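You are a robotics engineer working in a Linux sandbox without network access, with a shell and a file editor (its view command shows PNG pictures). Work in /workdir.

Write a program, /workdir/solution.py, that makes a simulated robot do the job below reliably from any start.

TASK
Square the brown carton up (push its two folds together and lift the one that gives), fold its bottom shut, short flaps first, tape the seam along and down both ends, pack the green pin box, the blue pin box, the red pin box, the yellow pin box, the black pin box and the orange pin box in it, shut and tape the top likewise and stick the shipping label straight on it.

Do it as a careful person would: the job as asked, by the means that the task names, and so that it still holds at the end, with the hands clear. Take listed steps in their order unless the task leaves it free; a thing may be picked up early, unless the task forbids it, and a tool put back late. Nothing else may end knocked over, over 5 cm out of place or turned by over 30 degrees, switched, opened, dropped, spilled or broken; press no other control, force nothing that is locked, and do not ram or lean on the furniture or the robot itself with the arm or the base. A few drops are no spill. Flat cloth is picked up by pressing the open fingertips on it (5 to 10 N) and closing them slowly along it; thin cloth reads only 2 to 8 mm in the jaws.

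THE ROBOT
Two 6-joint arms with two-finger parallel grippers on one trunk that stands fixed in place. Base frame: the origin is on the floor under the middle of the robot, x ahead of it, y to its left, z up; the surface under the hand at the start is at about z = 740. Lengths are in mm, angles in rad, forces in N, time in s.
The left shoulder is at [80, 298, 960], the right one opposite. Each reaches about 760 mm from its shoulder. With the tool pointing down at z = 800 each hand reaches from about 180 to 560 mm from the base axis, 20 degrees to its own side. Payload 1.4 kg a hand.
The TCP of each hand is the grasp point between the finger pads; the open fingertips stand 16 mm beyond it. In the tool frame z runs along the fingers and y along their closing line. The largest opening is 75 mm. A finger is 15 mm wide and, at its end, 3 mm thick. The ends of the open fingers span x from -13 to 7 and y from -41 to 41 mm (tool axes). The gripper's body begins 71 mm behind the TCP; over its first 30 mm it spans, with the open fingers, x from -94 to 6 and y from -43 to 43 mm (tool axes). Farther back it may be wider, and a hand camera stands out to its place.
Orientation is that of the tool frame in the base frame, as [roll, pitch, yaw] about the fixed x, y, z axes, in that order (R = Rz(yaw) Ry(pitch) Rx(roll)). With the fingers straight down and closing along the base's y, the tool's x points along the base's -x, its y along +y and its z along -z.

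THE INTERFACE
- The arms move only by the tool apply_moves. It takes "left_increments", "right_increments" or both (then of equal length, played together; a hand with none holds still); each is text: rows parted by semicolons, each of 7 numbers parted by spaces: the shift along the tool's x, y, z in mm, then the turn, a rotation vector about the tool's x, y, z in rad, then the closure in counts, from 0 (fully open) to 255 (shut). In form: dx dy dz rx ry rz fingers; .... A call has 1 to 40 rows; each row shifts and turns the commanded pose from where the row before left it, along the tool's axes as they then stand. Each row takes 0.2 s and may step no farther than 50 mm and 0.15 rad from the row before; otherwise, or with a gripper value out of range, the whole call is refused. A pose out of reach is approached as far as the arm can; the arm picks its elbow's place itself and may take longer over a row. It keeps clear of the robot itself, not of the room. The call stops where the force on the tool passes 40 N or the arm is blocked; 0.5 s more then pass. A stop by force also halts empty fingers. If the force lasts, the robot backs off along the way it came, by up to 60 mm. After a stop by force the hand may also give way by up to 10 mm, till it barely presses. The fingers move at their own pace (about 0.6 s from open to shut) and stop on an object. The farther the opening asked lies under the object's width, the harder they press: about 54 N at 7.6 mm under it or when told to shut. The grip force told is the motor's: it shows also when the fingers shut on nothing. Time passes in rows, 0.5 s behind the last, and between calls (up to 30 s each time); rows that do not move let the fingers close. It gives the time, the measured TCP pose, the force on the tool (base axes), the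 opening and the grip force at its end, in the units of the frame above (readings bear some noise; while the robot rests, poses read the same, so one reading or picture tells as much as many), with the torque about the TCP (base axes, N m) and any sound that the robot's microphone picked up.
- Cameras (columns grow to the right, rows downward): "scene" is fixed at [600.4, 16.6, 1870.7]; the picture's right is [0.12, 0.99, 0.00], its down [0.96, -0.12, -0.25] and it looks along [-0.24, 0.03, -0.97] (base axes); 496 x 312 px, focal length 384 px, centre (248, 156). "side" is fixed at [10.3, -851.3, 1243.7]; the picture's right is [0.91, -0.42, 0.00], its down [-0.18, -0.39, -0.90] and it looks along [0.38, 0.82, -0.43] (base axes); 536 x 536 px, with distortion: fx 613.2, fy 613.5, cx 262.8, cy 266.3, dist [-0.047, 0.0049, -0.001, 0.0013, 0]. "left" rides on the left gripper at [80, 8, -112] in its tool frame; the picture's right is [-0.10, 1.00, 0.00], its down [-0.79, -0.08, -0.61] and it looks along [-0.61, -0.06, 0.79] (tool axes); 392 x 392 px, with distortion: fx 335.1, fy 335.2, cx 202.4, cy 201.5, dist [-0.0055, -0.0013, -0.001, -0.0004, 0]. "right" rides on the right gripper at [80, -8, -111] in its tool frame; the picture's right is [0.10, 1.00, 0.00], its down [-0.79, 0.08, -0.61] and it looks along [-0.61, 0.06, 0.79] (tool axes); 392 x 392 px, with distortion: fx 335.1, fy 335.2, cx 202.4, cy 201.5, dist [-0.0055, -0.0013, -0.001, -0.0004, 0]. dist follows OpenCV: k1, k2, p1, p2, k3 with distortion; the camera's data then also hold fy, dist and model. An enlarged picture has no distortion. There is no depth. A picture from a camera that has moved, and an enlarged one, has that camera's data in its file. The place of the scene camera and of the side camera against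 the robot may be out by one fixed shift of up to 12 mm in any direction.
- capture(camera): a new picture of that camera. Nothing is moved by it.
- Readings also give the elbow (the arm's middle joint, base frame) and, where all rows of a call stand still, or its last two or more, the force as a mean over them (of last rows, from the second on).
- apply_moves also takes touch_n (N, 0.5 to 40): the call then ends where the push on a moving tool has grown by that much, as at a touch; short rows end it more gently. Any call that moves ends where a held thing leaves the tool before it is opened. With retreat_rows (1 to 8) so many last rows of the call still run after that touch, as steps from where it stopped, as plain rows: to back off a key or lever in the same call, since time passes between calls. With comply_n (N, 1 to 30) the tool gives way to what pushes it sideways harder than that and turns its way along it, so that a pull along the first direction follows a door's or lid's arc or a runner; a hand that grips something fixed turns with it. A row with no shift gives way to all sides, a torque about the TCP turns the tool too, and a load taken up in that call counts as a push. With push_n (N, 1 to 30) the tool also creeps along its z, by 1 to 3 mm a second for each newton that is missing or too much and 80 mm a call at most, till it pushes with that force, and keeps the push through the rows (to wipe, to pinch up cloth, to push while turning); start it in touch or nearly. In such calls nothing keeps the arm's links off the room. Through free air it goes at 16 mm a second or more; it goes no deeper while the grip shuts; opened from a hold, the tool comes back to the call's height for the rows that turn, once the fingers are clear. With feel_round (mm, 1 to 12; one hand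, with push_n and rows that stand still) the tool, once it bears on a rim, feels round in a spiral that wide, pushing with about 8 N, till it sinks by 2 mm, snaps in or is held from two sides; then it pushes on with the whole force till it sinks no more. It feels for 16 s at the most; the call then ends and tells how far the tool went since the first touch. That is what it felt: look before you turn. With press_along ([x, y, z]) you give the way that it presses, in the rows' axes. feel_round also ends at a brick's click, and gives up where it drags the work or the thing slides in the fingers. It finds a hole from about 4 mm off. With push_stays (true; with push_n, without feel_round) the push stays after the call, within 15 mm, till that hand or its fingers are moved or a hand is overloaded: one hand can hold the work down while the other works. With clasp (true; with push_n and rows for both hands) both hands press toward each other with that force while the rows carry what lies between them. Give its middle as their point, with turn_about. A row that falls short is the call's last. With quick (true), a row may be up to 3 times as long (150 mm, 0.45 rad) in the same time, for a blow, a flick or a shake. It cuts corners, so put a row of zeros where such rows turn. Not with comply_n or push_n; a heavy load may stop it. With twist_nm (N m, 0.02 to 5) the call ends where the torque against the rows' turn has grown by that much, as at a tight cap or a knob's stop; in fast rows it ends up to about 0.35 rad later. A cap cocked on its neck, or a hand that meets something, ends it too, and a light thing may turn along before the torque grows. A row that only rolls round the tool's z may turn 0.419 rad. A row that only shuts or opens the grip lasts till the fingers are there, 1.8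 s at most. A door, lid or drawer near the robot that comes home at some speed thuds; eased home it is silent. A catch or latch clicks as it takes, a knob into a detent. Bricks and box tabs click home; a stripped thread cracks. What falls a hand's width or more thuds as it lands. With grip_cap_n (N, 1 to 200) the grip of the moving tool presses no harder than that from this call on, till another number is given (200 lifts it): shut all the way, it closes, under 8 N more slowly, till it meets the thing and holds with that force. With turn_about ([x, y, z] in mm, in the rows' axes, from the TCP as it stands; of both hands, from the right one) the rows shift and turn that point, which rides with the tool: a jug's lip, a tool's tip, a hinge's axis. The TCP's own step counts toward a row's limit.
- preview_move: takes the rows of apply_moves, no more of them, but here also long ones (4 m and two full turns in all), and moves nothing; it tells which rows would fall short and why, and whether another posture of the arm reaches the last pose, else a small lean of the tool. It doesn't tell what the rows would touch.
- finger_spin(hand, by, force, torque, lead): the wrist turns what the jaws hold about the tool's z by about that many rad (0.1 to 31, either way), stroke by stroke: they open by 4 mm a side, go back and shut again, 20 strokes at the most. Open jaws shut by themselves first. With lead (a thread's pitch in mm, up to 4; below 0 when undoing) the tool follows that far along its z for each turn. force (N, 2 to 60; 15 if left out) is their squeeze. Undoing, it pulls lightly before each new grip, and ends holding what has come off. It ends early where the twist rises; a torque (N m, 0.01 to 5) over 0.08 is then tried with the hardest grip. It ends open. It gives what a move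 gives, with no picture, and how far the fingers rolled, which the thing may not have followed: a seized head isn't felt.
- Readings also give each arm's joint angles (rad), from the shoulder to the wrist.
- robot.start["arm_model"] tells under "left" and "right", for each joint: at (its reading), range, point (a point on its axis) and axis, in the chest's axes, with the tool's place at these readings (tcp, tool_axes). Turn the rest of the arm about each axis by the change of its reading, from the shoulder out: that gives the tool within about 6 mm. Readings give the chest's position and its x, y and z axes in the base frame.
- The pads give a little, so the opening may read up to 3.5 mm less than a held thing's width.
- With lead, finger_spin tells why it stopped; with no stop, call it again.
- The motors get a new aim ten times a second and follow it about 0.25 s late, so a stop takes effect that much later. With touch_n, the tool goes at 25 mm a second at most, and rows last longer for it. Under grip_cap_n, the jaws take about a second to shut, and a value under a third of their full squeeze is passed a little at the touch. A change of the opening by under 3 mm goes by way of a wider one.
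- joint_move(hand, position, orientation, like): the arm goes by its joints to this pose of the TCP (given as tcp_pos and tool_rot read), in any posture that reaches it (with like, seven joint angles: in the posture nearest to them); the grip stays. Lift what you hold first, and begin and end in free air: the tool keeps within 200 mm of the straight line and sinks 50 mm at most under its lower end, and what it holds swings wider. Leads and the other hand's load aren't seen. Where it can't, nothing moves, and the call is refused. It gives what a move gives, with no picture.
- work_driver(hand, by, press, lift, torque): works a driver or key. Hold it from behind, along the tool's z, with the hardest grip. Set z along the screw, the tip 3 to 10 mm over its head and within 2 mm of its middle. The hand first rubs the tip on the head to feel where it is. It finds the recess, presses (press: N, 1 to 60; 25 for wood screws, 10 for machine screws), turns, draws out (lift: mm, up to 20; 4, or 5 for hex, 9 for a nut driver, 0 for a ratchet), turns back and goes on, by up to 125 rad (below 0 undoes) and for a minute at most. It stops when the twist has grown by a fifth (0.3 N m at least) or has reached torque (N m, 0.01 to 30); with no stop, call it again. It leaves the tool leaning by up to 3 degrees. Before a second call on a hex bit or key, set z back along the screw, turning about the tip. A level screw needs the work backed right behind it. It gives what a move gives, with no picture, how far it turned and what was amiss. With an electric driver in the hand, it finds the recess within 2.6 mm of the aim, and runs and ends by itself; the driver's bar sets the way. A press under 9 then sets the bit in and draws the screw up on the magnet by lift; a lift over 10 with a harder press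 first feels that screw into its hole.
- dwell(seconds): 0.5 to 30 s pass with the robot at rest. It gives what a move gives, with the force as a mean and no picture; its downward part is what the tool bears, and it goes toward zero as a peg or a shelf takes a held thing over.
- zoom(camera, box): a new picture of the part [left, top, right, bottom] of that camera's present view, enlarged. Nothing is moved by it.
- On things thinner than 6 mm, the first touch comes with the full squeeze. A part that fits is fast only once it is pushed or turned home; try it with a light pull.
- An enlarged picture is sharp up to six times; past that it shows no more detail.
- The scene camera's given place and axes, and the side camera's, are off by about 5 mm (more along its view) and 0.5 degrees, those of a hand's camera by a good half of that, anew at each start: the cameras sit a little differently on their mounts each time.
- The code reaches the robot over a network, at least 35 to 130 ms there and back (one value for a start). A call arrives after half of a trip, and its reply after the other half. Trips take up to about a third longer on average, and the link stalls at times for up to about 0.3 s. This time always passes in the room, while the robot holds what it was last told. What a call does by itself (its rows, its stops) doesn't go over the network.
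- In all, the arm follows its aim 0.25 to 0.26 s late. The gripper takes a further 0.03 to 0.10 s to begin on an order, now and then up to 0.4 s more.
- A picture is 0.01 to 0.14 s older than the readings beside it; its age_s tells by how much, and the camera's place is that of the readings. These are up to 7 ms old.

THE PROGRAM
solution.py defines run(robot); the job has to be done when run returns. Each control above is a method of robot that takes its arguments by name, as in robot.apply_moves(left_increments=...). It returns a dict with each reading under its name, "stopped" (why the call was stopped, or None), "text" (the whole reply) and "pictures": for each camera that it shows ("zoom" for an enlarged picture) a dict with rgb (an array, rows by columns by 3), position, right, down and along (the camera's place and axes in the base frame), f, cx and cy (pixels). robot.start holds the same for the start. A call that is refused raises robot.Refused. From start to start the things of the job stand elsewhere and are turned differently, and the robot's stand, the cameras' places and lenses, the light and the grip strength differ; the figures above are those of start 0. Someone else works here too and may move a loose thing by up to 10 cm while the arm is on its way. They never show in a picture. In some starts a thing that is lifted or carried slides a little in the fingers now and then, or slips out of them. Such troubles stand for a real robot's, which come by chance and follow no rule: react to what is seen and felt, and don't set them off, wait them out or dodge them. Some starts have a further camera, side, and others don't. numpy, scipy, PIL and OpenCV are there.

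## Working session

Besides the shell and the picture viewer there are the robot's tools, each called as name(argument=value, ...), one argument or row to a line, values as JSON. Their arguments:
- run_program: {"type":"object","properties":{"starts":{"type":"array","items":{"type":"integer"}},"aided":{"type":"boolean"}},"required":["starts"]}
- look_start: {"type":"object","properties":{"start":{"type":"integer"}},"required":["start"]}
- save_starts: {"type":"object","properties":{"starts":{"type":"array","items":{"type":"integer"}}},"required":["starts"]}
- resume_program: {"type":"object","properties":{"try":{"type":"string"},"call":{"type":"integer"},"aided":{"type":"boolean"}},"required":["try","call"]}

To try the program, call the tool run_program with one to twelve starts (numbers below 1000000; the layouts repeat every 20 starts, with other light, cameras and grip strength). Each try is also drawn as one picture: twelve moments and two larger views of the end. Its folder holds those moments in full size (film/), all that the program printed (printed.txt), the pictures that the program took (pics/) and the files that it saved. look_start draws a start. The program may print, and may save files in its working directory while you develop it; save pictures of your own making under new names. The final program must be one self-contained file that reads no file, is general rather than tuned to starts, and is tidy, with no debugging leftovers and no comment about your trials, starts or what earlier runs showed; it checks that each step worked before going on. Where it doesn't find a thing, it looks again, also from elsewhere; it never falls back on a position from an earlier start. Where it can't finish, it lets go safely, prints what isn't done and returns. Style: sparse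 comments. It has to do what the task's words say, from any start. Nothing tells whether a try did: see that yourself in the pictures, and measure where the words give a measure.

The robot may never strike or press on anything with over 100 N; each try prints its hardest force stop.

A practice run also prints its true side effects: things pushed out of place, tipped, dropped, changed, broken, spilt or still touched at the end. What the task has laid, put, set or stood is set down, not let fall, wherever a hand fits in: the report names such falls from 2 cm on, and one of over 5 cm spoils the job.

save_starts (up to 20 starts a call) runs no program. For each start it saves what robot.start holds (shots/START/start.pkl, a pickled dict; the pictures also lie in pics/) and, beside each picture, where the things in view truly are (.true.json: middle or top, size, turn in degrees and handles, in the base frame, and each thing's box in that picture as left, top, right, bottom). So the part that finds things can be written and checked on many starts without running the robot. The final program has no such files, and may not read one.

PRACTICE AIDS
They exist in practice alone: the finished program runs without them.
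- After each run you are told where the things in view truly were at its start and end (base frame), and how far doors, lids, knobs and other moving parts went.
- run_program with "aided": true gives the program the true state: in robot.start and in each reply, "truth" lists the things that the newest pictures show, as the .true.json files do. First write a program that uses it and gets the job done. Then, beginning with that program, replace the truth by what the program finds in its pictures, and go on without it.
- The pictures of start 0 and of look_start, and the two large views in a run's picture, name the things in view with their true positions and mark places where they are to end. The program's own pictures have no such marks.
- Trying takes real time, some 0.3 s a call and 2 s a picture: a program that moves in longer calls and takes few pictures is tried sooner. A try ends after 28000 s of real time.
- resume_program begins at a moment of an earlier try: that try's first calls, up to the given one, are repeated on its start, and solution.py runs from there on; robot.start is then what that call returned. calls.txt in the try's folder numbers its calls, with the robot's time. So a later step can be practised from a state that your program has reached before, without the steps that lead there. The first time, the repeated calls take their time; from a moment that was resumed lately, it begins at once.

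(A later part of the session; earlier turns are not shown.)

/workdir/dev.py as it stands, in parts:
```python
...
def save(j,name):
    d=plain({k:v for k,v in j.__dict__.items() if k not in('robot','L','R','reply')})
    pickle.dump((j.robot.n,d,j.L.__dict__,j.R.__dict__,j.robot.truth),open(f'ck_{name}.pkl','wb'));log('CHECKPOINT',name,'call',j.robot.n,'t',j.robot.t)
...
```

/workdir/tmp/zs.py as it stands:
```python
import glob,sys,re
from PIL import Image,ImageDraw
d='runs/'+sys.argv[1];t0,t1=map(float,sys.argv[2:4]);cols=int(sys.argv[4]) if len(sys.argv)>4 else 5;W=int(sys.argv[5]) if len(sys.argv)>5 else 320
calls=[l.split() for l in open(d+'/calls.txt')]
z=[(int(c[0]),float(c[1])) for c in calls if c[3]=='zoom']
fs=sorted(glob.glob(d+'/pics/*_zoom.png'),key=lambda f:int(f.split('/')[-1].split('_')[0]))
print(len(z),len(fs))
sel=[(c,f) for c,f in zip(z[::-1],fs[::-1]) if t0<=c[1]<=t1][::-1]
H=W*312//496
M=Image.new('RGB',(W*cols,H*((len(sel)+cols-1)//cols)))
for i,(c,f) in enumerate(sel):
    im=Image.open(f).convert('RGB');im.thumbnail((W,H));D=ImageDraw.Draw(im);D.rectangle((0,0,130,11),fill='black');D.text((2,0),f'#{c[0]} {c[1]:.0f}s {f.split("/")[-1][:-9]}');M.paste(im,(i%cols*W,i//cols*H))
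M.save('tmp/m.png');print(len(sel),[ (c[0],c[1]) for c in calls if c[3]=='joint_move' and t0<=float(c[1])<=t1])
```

```bash
cd /workdir; for d in runs/080_*; do echo "$d: $(wc -l < $d/calls.txt) calls, $(grep joint_move $d/calls.txt | tail -n +3 | awk '{printf "#%s@%ss ",$1,$2}'): $(cat $d/printed.txt | head -3)"; done
```

```text
runs/080_start192: 655 calls, #140@236.1s #141@236.9s : 
runs/080_start193: 656 calls, #586@1005.1s #592@1016.7s #629@1080.6s #632@1084.6s #651@1105.9s #655@1110.7s : 
runs/080_start194: 658 calls, #124@209.3s #125@210.1s #409@682.8s #412@685.4s : 
runs/080_start195: 662 calls, #176@294.5s : 
runs/080_start196: 632 calls, #583@965.1s #589@976.5s : 
runs/080_start197: 650 calls, #138@237.2s #139@238.1s : 
runs/080_start198: 634 calls, #145@245.4s #146@246.2s : 
runs/080_start199: 662 calls, #135@227.9s #136@228.7s : 
runs/080_start200: 652 calls, #419@697.4s #422@699.8s : 
runs/080_start201: 626 calls, : 
```

```bash
cd /workdir && cat > tmp/ver.py <<'E'
import glob,sys
from PIL import Image,ImageDraw
for run in sys.argv[1:]:
    ds=sorted(glob.glob(f'runs/{run}_*'));W,H=200,170
    M=Image.new('RGB',(W*8,H*((len(ds)+1)//2)))
    for i,d in enumerate(ds):
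        calls=[l.split() for l in open(d+'/calls.txt')]
        z=[int(c[0]) for c in calls if c[3]=='zoom']
        fs=sorted(glob.glob(d+'/pics/*_zoom.png'),key=lambda f:int(f.split('/')[-1].split('_')[0]))
        long=[k for k in range(1,len(z)) if z[k]-z[k-1]>=55]
        full=[k for k in range(long[-1]-1) if 25<=z[k+1]-z[k]<=38][-1]
        wide=[k for k in range(long[-1]+3,len(z)) if Image.open(fs[k]).size[0]>Image.open(fs[k]).size[1] and z[k]-z[k-1]>=15]
        print(d,[z[k] for k in long],[(z[k],z[k]-z[k-1]) for k in range(1,len(z)) if 39<=z[k]-z[k-1]<55])
        for j,k in enumerate((long[0],full,long[-1],wide[0])):
            im=Image.open(fs[k]).convert('RGB');w,h=im.size;c=h*.42;im=im.crop((int(w/2-c*W/H),int(h/2-c),int(w/2+c*W/H),int(h/2+c))).resize((W,H),Image.LANCZOS)
            D=ImageDraw.Draw(im);D.rectangle((0,0,55,11),fill='black');D.text((2,0),f'{d[-3:]} #{z[k]}');M.paste(im,((i%2*4+j)*W,i//2*H))
    M.save(f'tmp/ver{run}.png')
E
python3 tmp/ver.py 079 080; python3 tmp/zs.py 080_start193 980 1120 6 260; cp tmp/m.png tmp/m1.png; python3 tmp/zs.py 080_start195 600 800 7 228; cp tmp/m.png tmp/m2.png; sed -n 40,131p src/j_label.py
```

```text
runs/079_start180 [258, 585] []
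runs/079_start181 [236, 565] []
runs/079_start182 [254, 572] []
runs/079_start183 [242, 545] []
runs/079_start184 [258, 680] [(598, 44)]
runs/079_start185 [260, 559] []
runs/079_start186 [317, 699] []
runs/079_start187 [250, 565] []
runs/079_start188 [237, 551] []
runs/079_start189 [346, 723] [(262, 40)]
runs/079_start190 [290, 597] []
runs/079_start191 [231, 547] []
runs/080_start192 [248, 574] []
runs/080_start193 [236, 561] []
runs/080_start194 [234, 578] []
runs/080_start195 [246, 586] []
runs/080_start196 [246, 555] []
runs/080_start197 [246, 574] []
runs/080_start198 [251, 559] []
runs/080_start199 [250, 583] []
runs/080_start200 [235, 574] []
runs/080_start201 [237, 546] []
83 83
11 [('586', '1005.1'), ('592', '1016.7'), ('629', '1080.6'), ('632', '1084.6'), ('651', '1105.9'), ('655', '1110.7')]
83 83
18 []
        poses = peeling(self.label, pitch, swing)
        self.travel({R: poses[0]})
        self.move({R: poses[1]})
        self.settle(R)
        self.move({R: poses[2]}, step=8)
        self.settle(R, tolerance=1.2)
        self.note("at end", R.where(self.label), R.force)
        self.move({R: poses[3]}, step=4)
        self.grip(R, 0)
        self.note("pinched", R.where(self.label), R.force, R.gap)
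        self.move({R: poses[4:]}, step=7)
        R.held = LABEL_BALLS
        return swing

    def on_label(self, top, v, z):
        return top @ tip([0, v, z], vec(0, -0.6, -1), Y)

    def dab(self, top, *places):
        """Presses the label on with the left fingertips; wiping would drag it."""
        L = self.L
        L.fingers = counts(40)
        if L.where(top)[2] > 20:
            self.travel({L: self.on_label(top, places[0], 50)})
            self.settle(L)
        for v in places:
            L.push()
            self.move({L: [self.on_label(top, y, z) for y, z in ((L.where(top)[1], 16), (v, 16), (v, 4))]}, step=12)
            L.push(-7 * Z)
            self.move({L: self.on_label(top, v, 2)}, step=0.7, rest=1)

    def lay_label(self, top, swing):
        """Lays the free end on first; the left fingers hold it down while the right ones let go."""
        R = self.R

        def right(*places):
            return [label_hand(top, y, z, LAYING_PITCH, swing) for y, z in places]

        self.travel({R: right((-20, 110))[0]})
        feeder = self.label[:3, 3]
        need(find_label(self.scene_view(feeder, 220), feeder, (100, 100)) is None, "the label stayed on its feeder")
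        self.move({R: right((-18, 80))})
        self.settle(R)
        self.move({R: right((-18, 58), (-28, 36), (-36, 18), (-40, 9))}, step=5, rest=2)
        R.held = None
        self.note("lying", R.where(top), R.force)
        self.dab(top, 42, 24, 8)
        self.note("pressed", self.L.where(top))
        self.grip(R, 10)
        self.move({R: right((-62, 10), (-90, 12), (-130, 60))}, step=6)
        self.move({R: right((-165, 115))})

    def label_on(self, top):
        score, label = fit_edges([self.scene_view(top[:3, 3], 160)], LABEL_EDGES, top, 30, spread_of(12, 1), 1.0)
        self.note("label", score, inv(top) @ label)
        return label if score > 0.42 else None

    def ready_label(self):
        self.persist(lambda _: (self.locate(UPRIGHT_SHUT), self.slide_to(self.middle_spot, 65)))
        self.look_for_label()
        parked, ease = self.gun, self.label_pinch()[1]
        self.set_gun(self.gun_home)
        in_the_way = self.label_pinch()[1] > ease + 0.15
        self.set_gun(parked)
        if in_the_way:
            self.return_gun()

    def stick_label(self):
        def place():
            self.locate(UPRIGHT_SHUT)
            return self.carton @ pose(None, [LABEL_ACROSS, 0, HINGE_UPRIGHT + 3])

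        def step(attempt):
            top = place()
            lying = self.label_on(top) if attempt else None
            if lying is None:
                self.lay_label(top, self.take_label())
                self.dab(top, -6, -20, -34, -48)
            else:
                self.dab(lying, *(np.linspace(42, -46, 6) + 2 * attempt))
            self.L.push()
            self.move({self.L: shifted(self.L.aim, 45 * Z)})
            self.note("wiped")

        self.persist(step, 4)
        del self.blocks["label"]
        top = place()
        lying = self.label_on(top)
        need(lying is not None and gap_between(top, lying)[1] < rad(6), "the label does not lie straight on the carton")

    def return_gun(self):
        if self.gun_home is not None and max(np.divide(gap_between(self.gun, self.gun_home), (42, 0.2))) > 1:
            self.move_gun(self.handy_spot(self.gun_home, (0, 10, 20, 30)))
```

View /workdir/tmp/ver080.png

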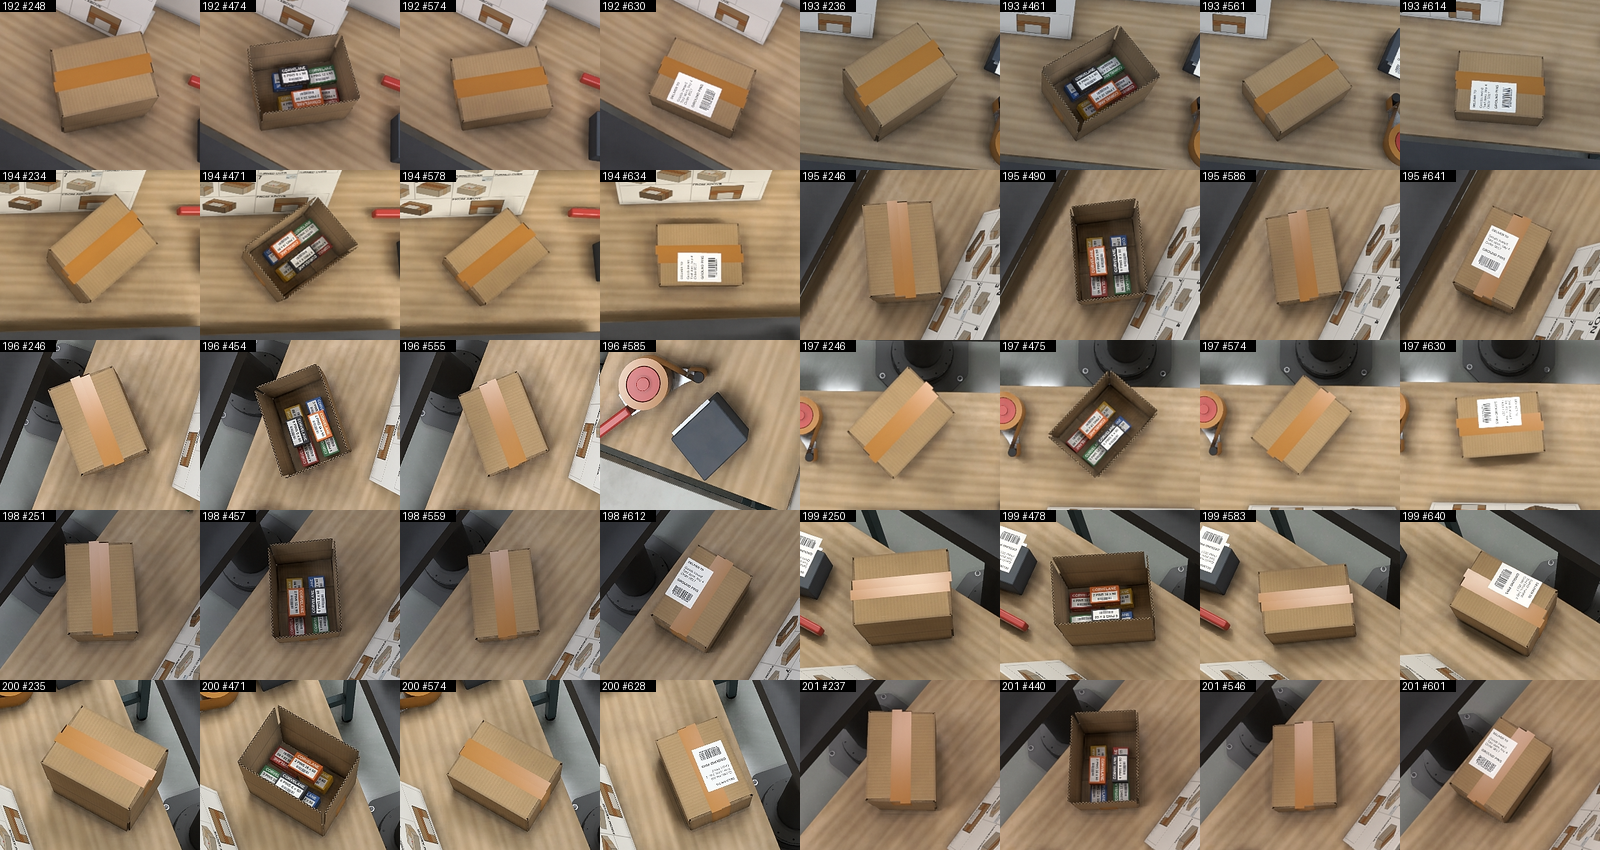

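View /workdir/tmp/ver079.png

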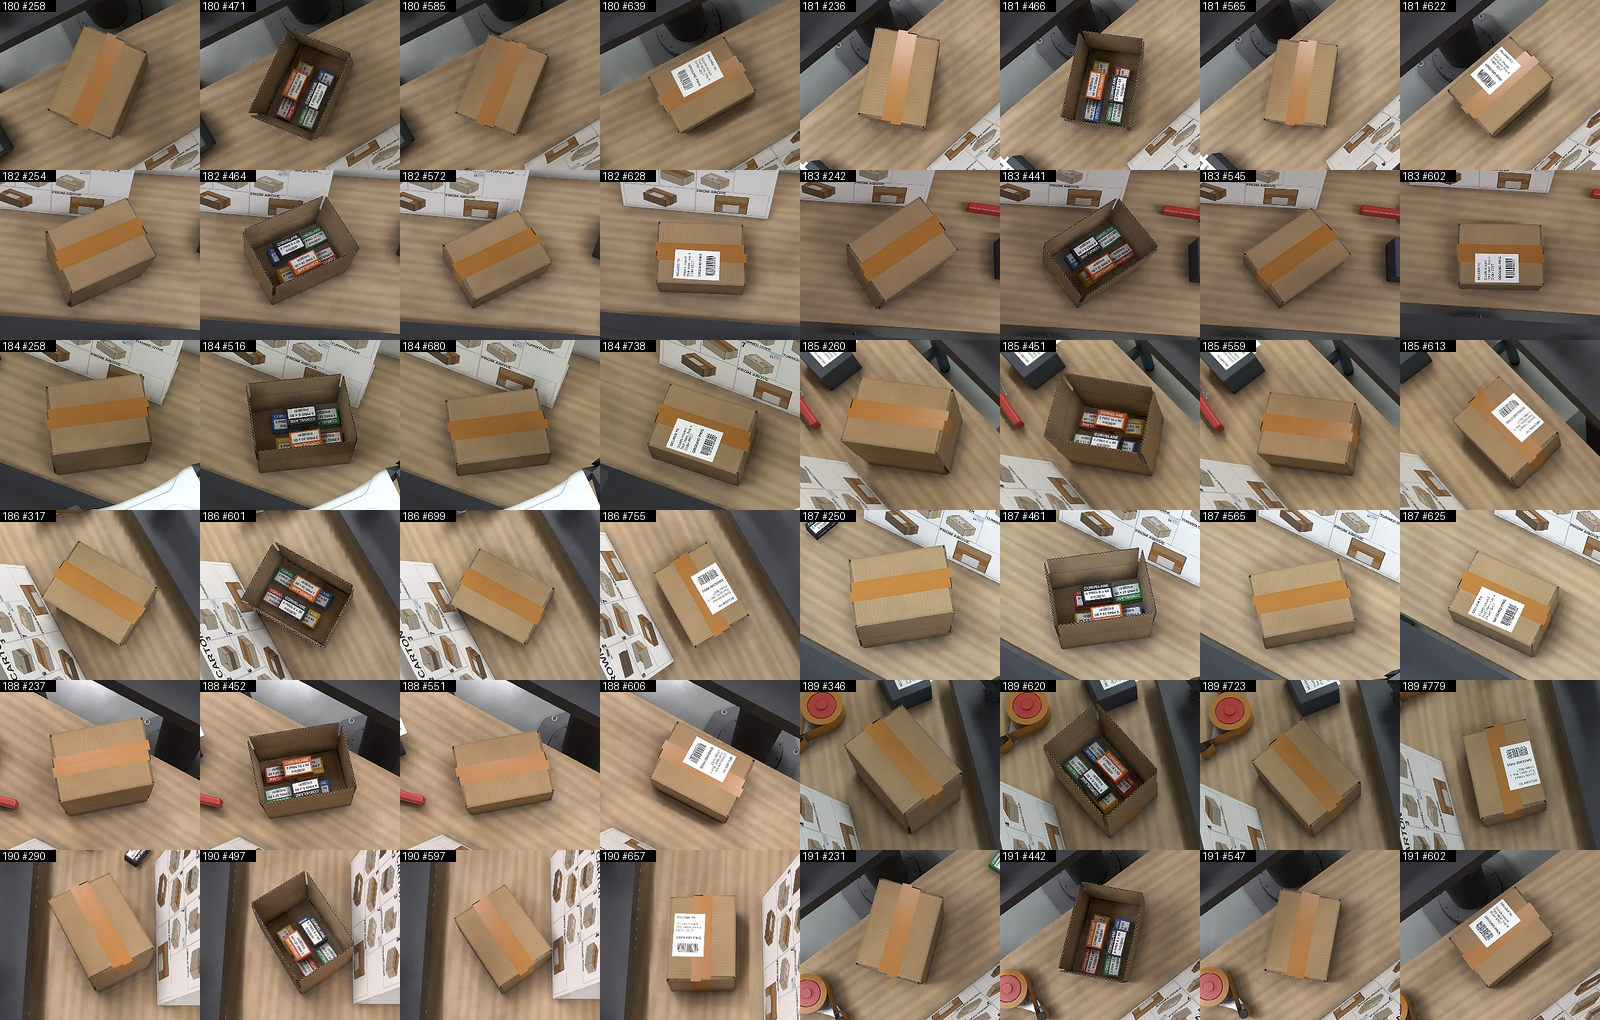

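View /workdir/tmp/m1.png

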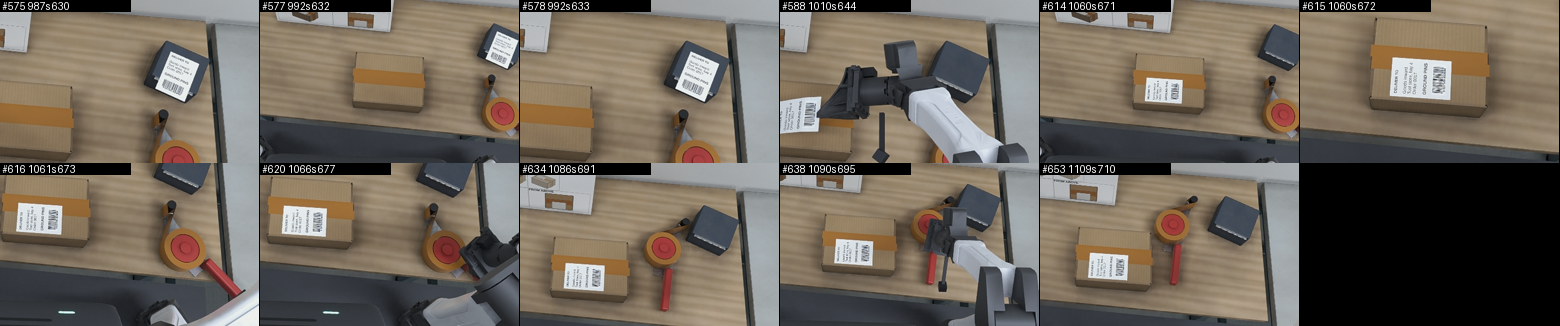

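View /workdir/tmp/m2.png

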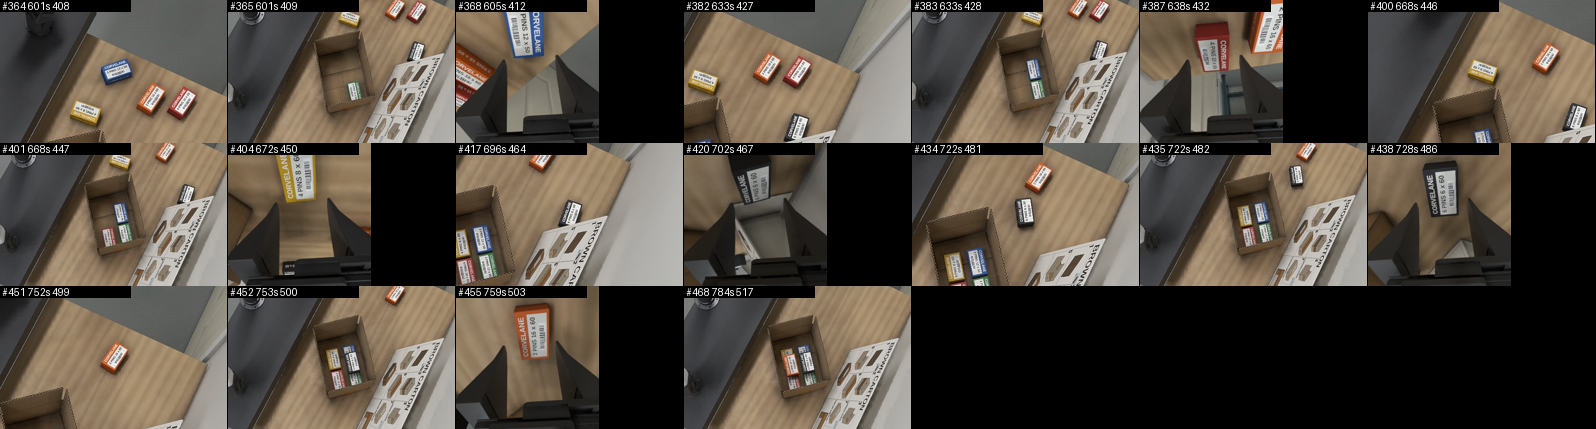

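```bash
cd /workdir && python3 tmp/zs.py 080_start196 1000 1050 6 260; cp tmp/m.png tmp/a.png; python3 tmp/zs.py 080_start194 660 700 6 260; cp tmp/m.png tmp/b.png; python3 tmp/zs.py 080_start200 675 712 6 260; cp tmp/m.png tmp/c.png; python3 - <<'E'
from PIL import Image
ims=[Image.open(f'/workdir/tmp/{n}.png') for n in 'abc']
M=Image.new('RGB',(1560,sum(i.size[1] for i in ims)));y=0
for i in ims: M.paste(i,(0,y));y+=i.size[1]
M.save('/workdir/tmp/m.png')
E
cmp solution.py bak/built_1710.py && echo same; grep -n "open(\|pickle\|truth\|/workdir\|print(" solution.py; grep -n "#" solution.py; ls runs/080_start193
```

```text
78 78
5 []
85 85
7 [('409', '682.8'), ('412', '685.4')]
82 82
7 [('419', '697.4'), ('422', '699.8')]
same
2616:            print(f"Stopped: {trouble}. Not done: {'; '.join(name for name, _ in steps[k:])}.")
2622:        print(f"Stopped: {trouble}. Not done: put the tape gun back.")
146:# The hand as the robot itself keeps it clear of its body.
766:# Patterns: (x0, x1, y0, y1, brightness), or a disc where y1 is None. Edges: (x0, x1, y0, y1, z), along x or y.
769:# A pin box as it lies flat, on its side and on its end; the fingers close along y.
1398:# Heights over the table: the long flaps' hinge when the carton stands on its open flaps, and when upright.
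1437:# Until its short flaps are folded in, the standing tube may be out of square by this much.
2169:        # A hard push near the edge would lift the roller back over it.
2228:# The fingertips' way into the carton (along, height, the hand's lean): gripper and camera only just pass the rim.
2230:# A place in the carton: the grasp (lean, the box's middle from the fingers) and the rest of the way.
calls.txt
film
film.png
pics
printed.txt
solution.py
```

View /workdir/tmp/m.png

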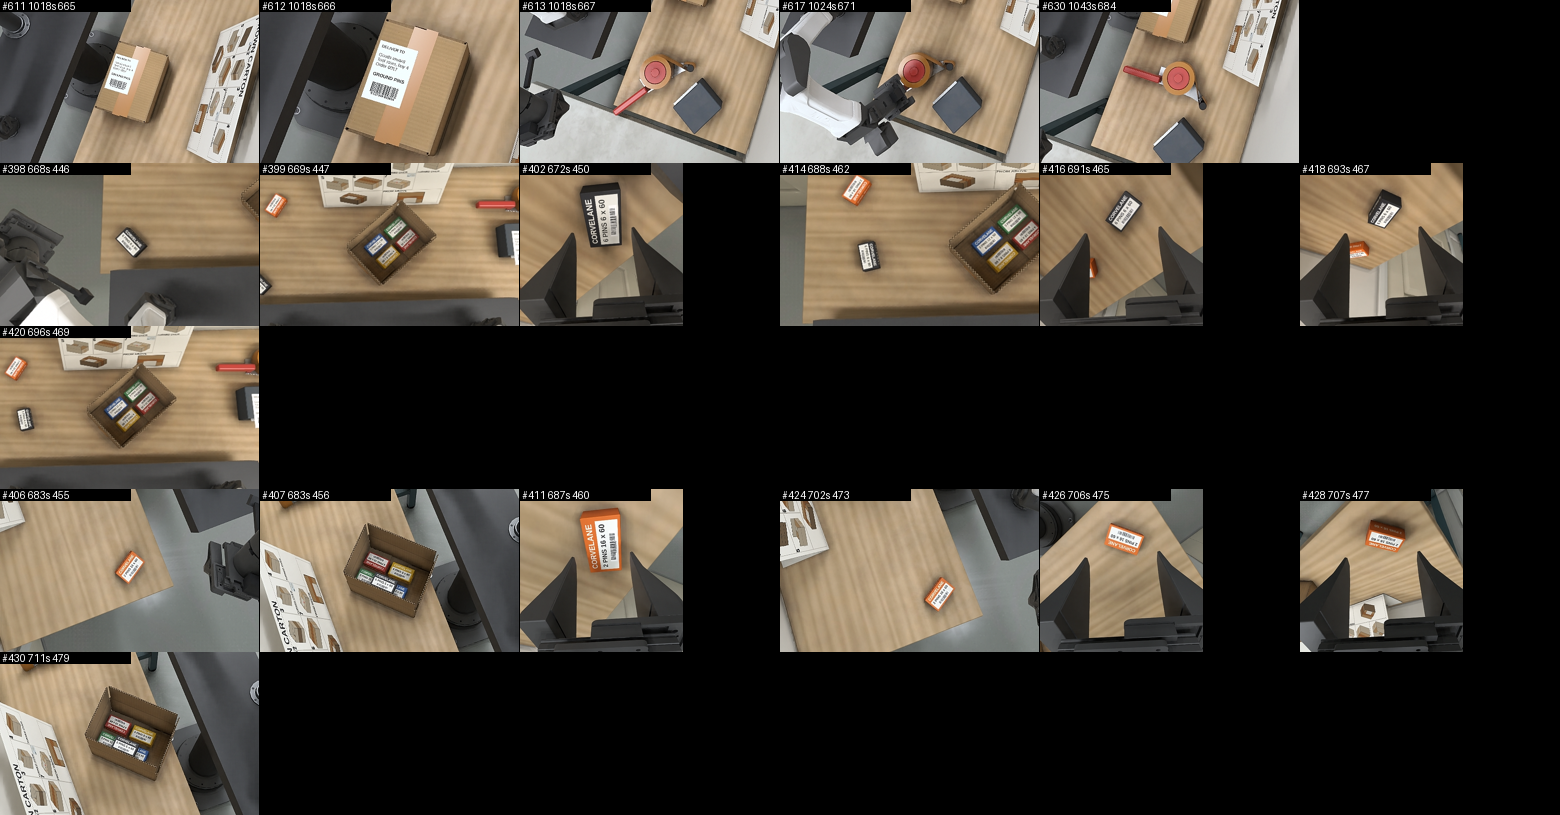

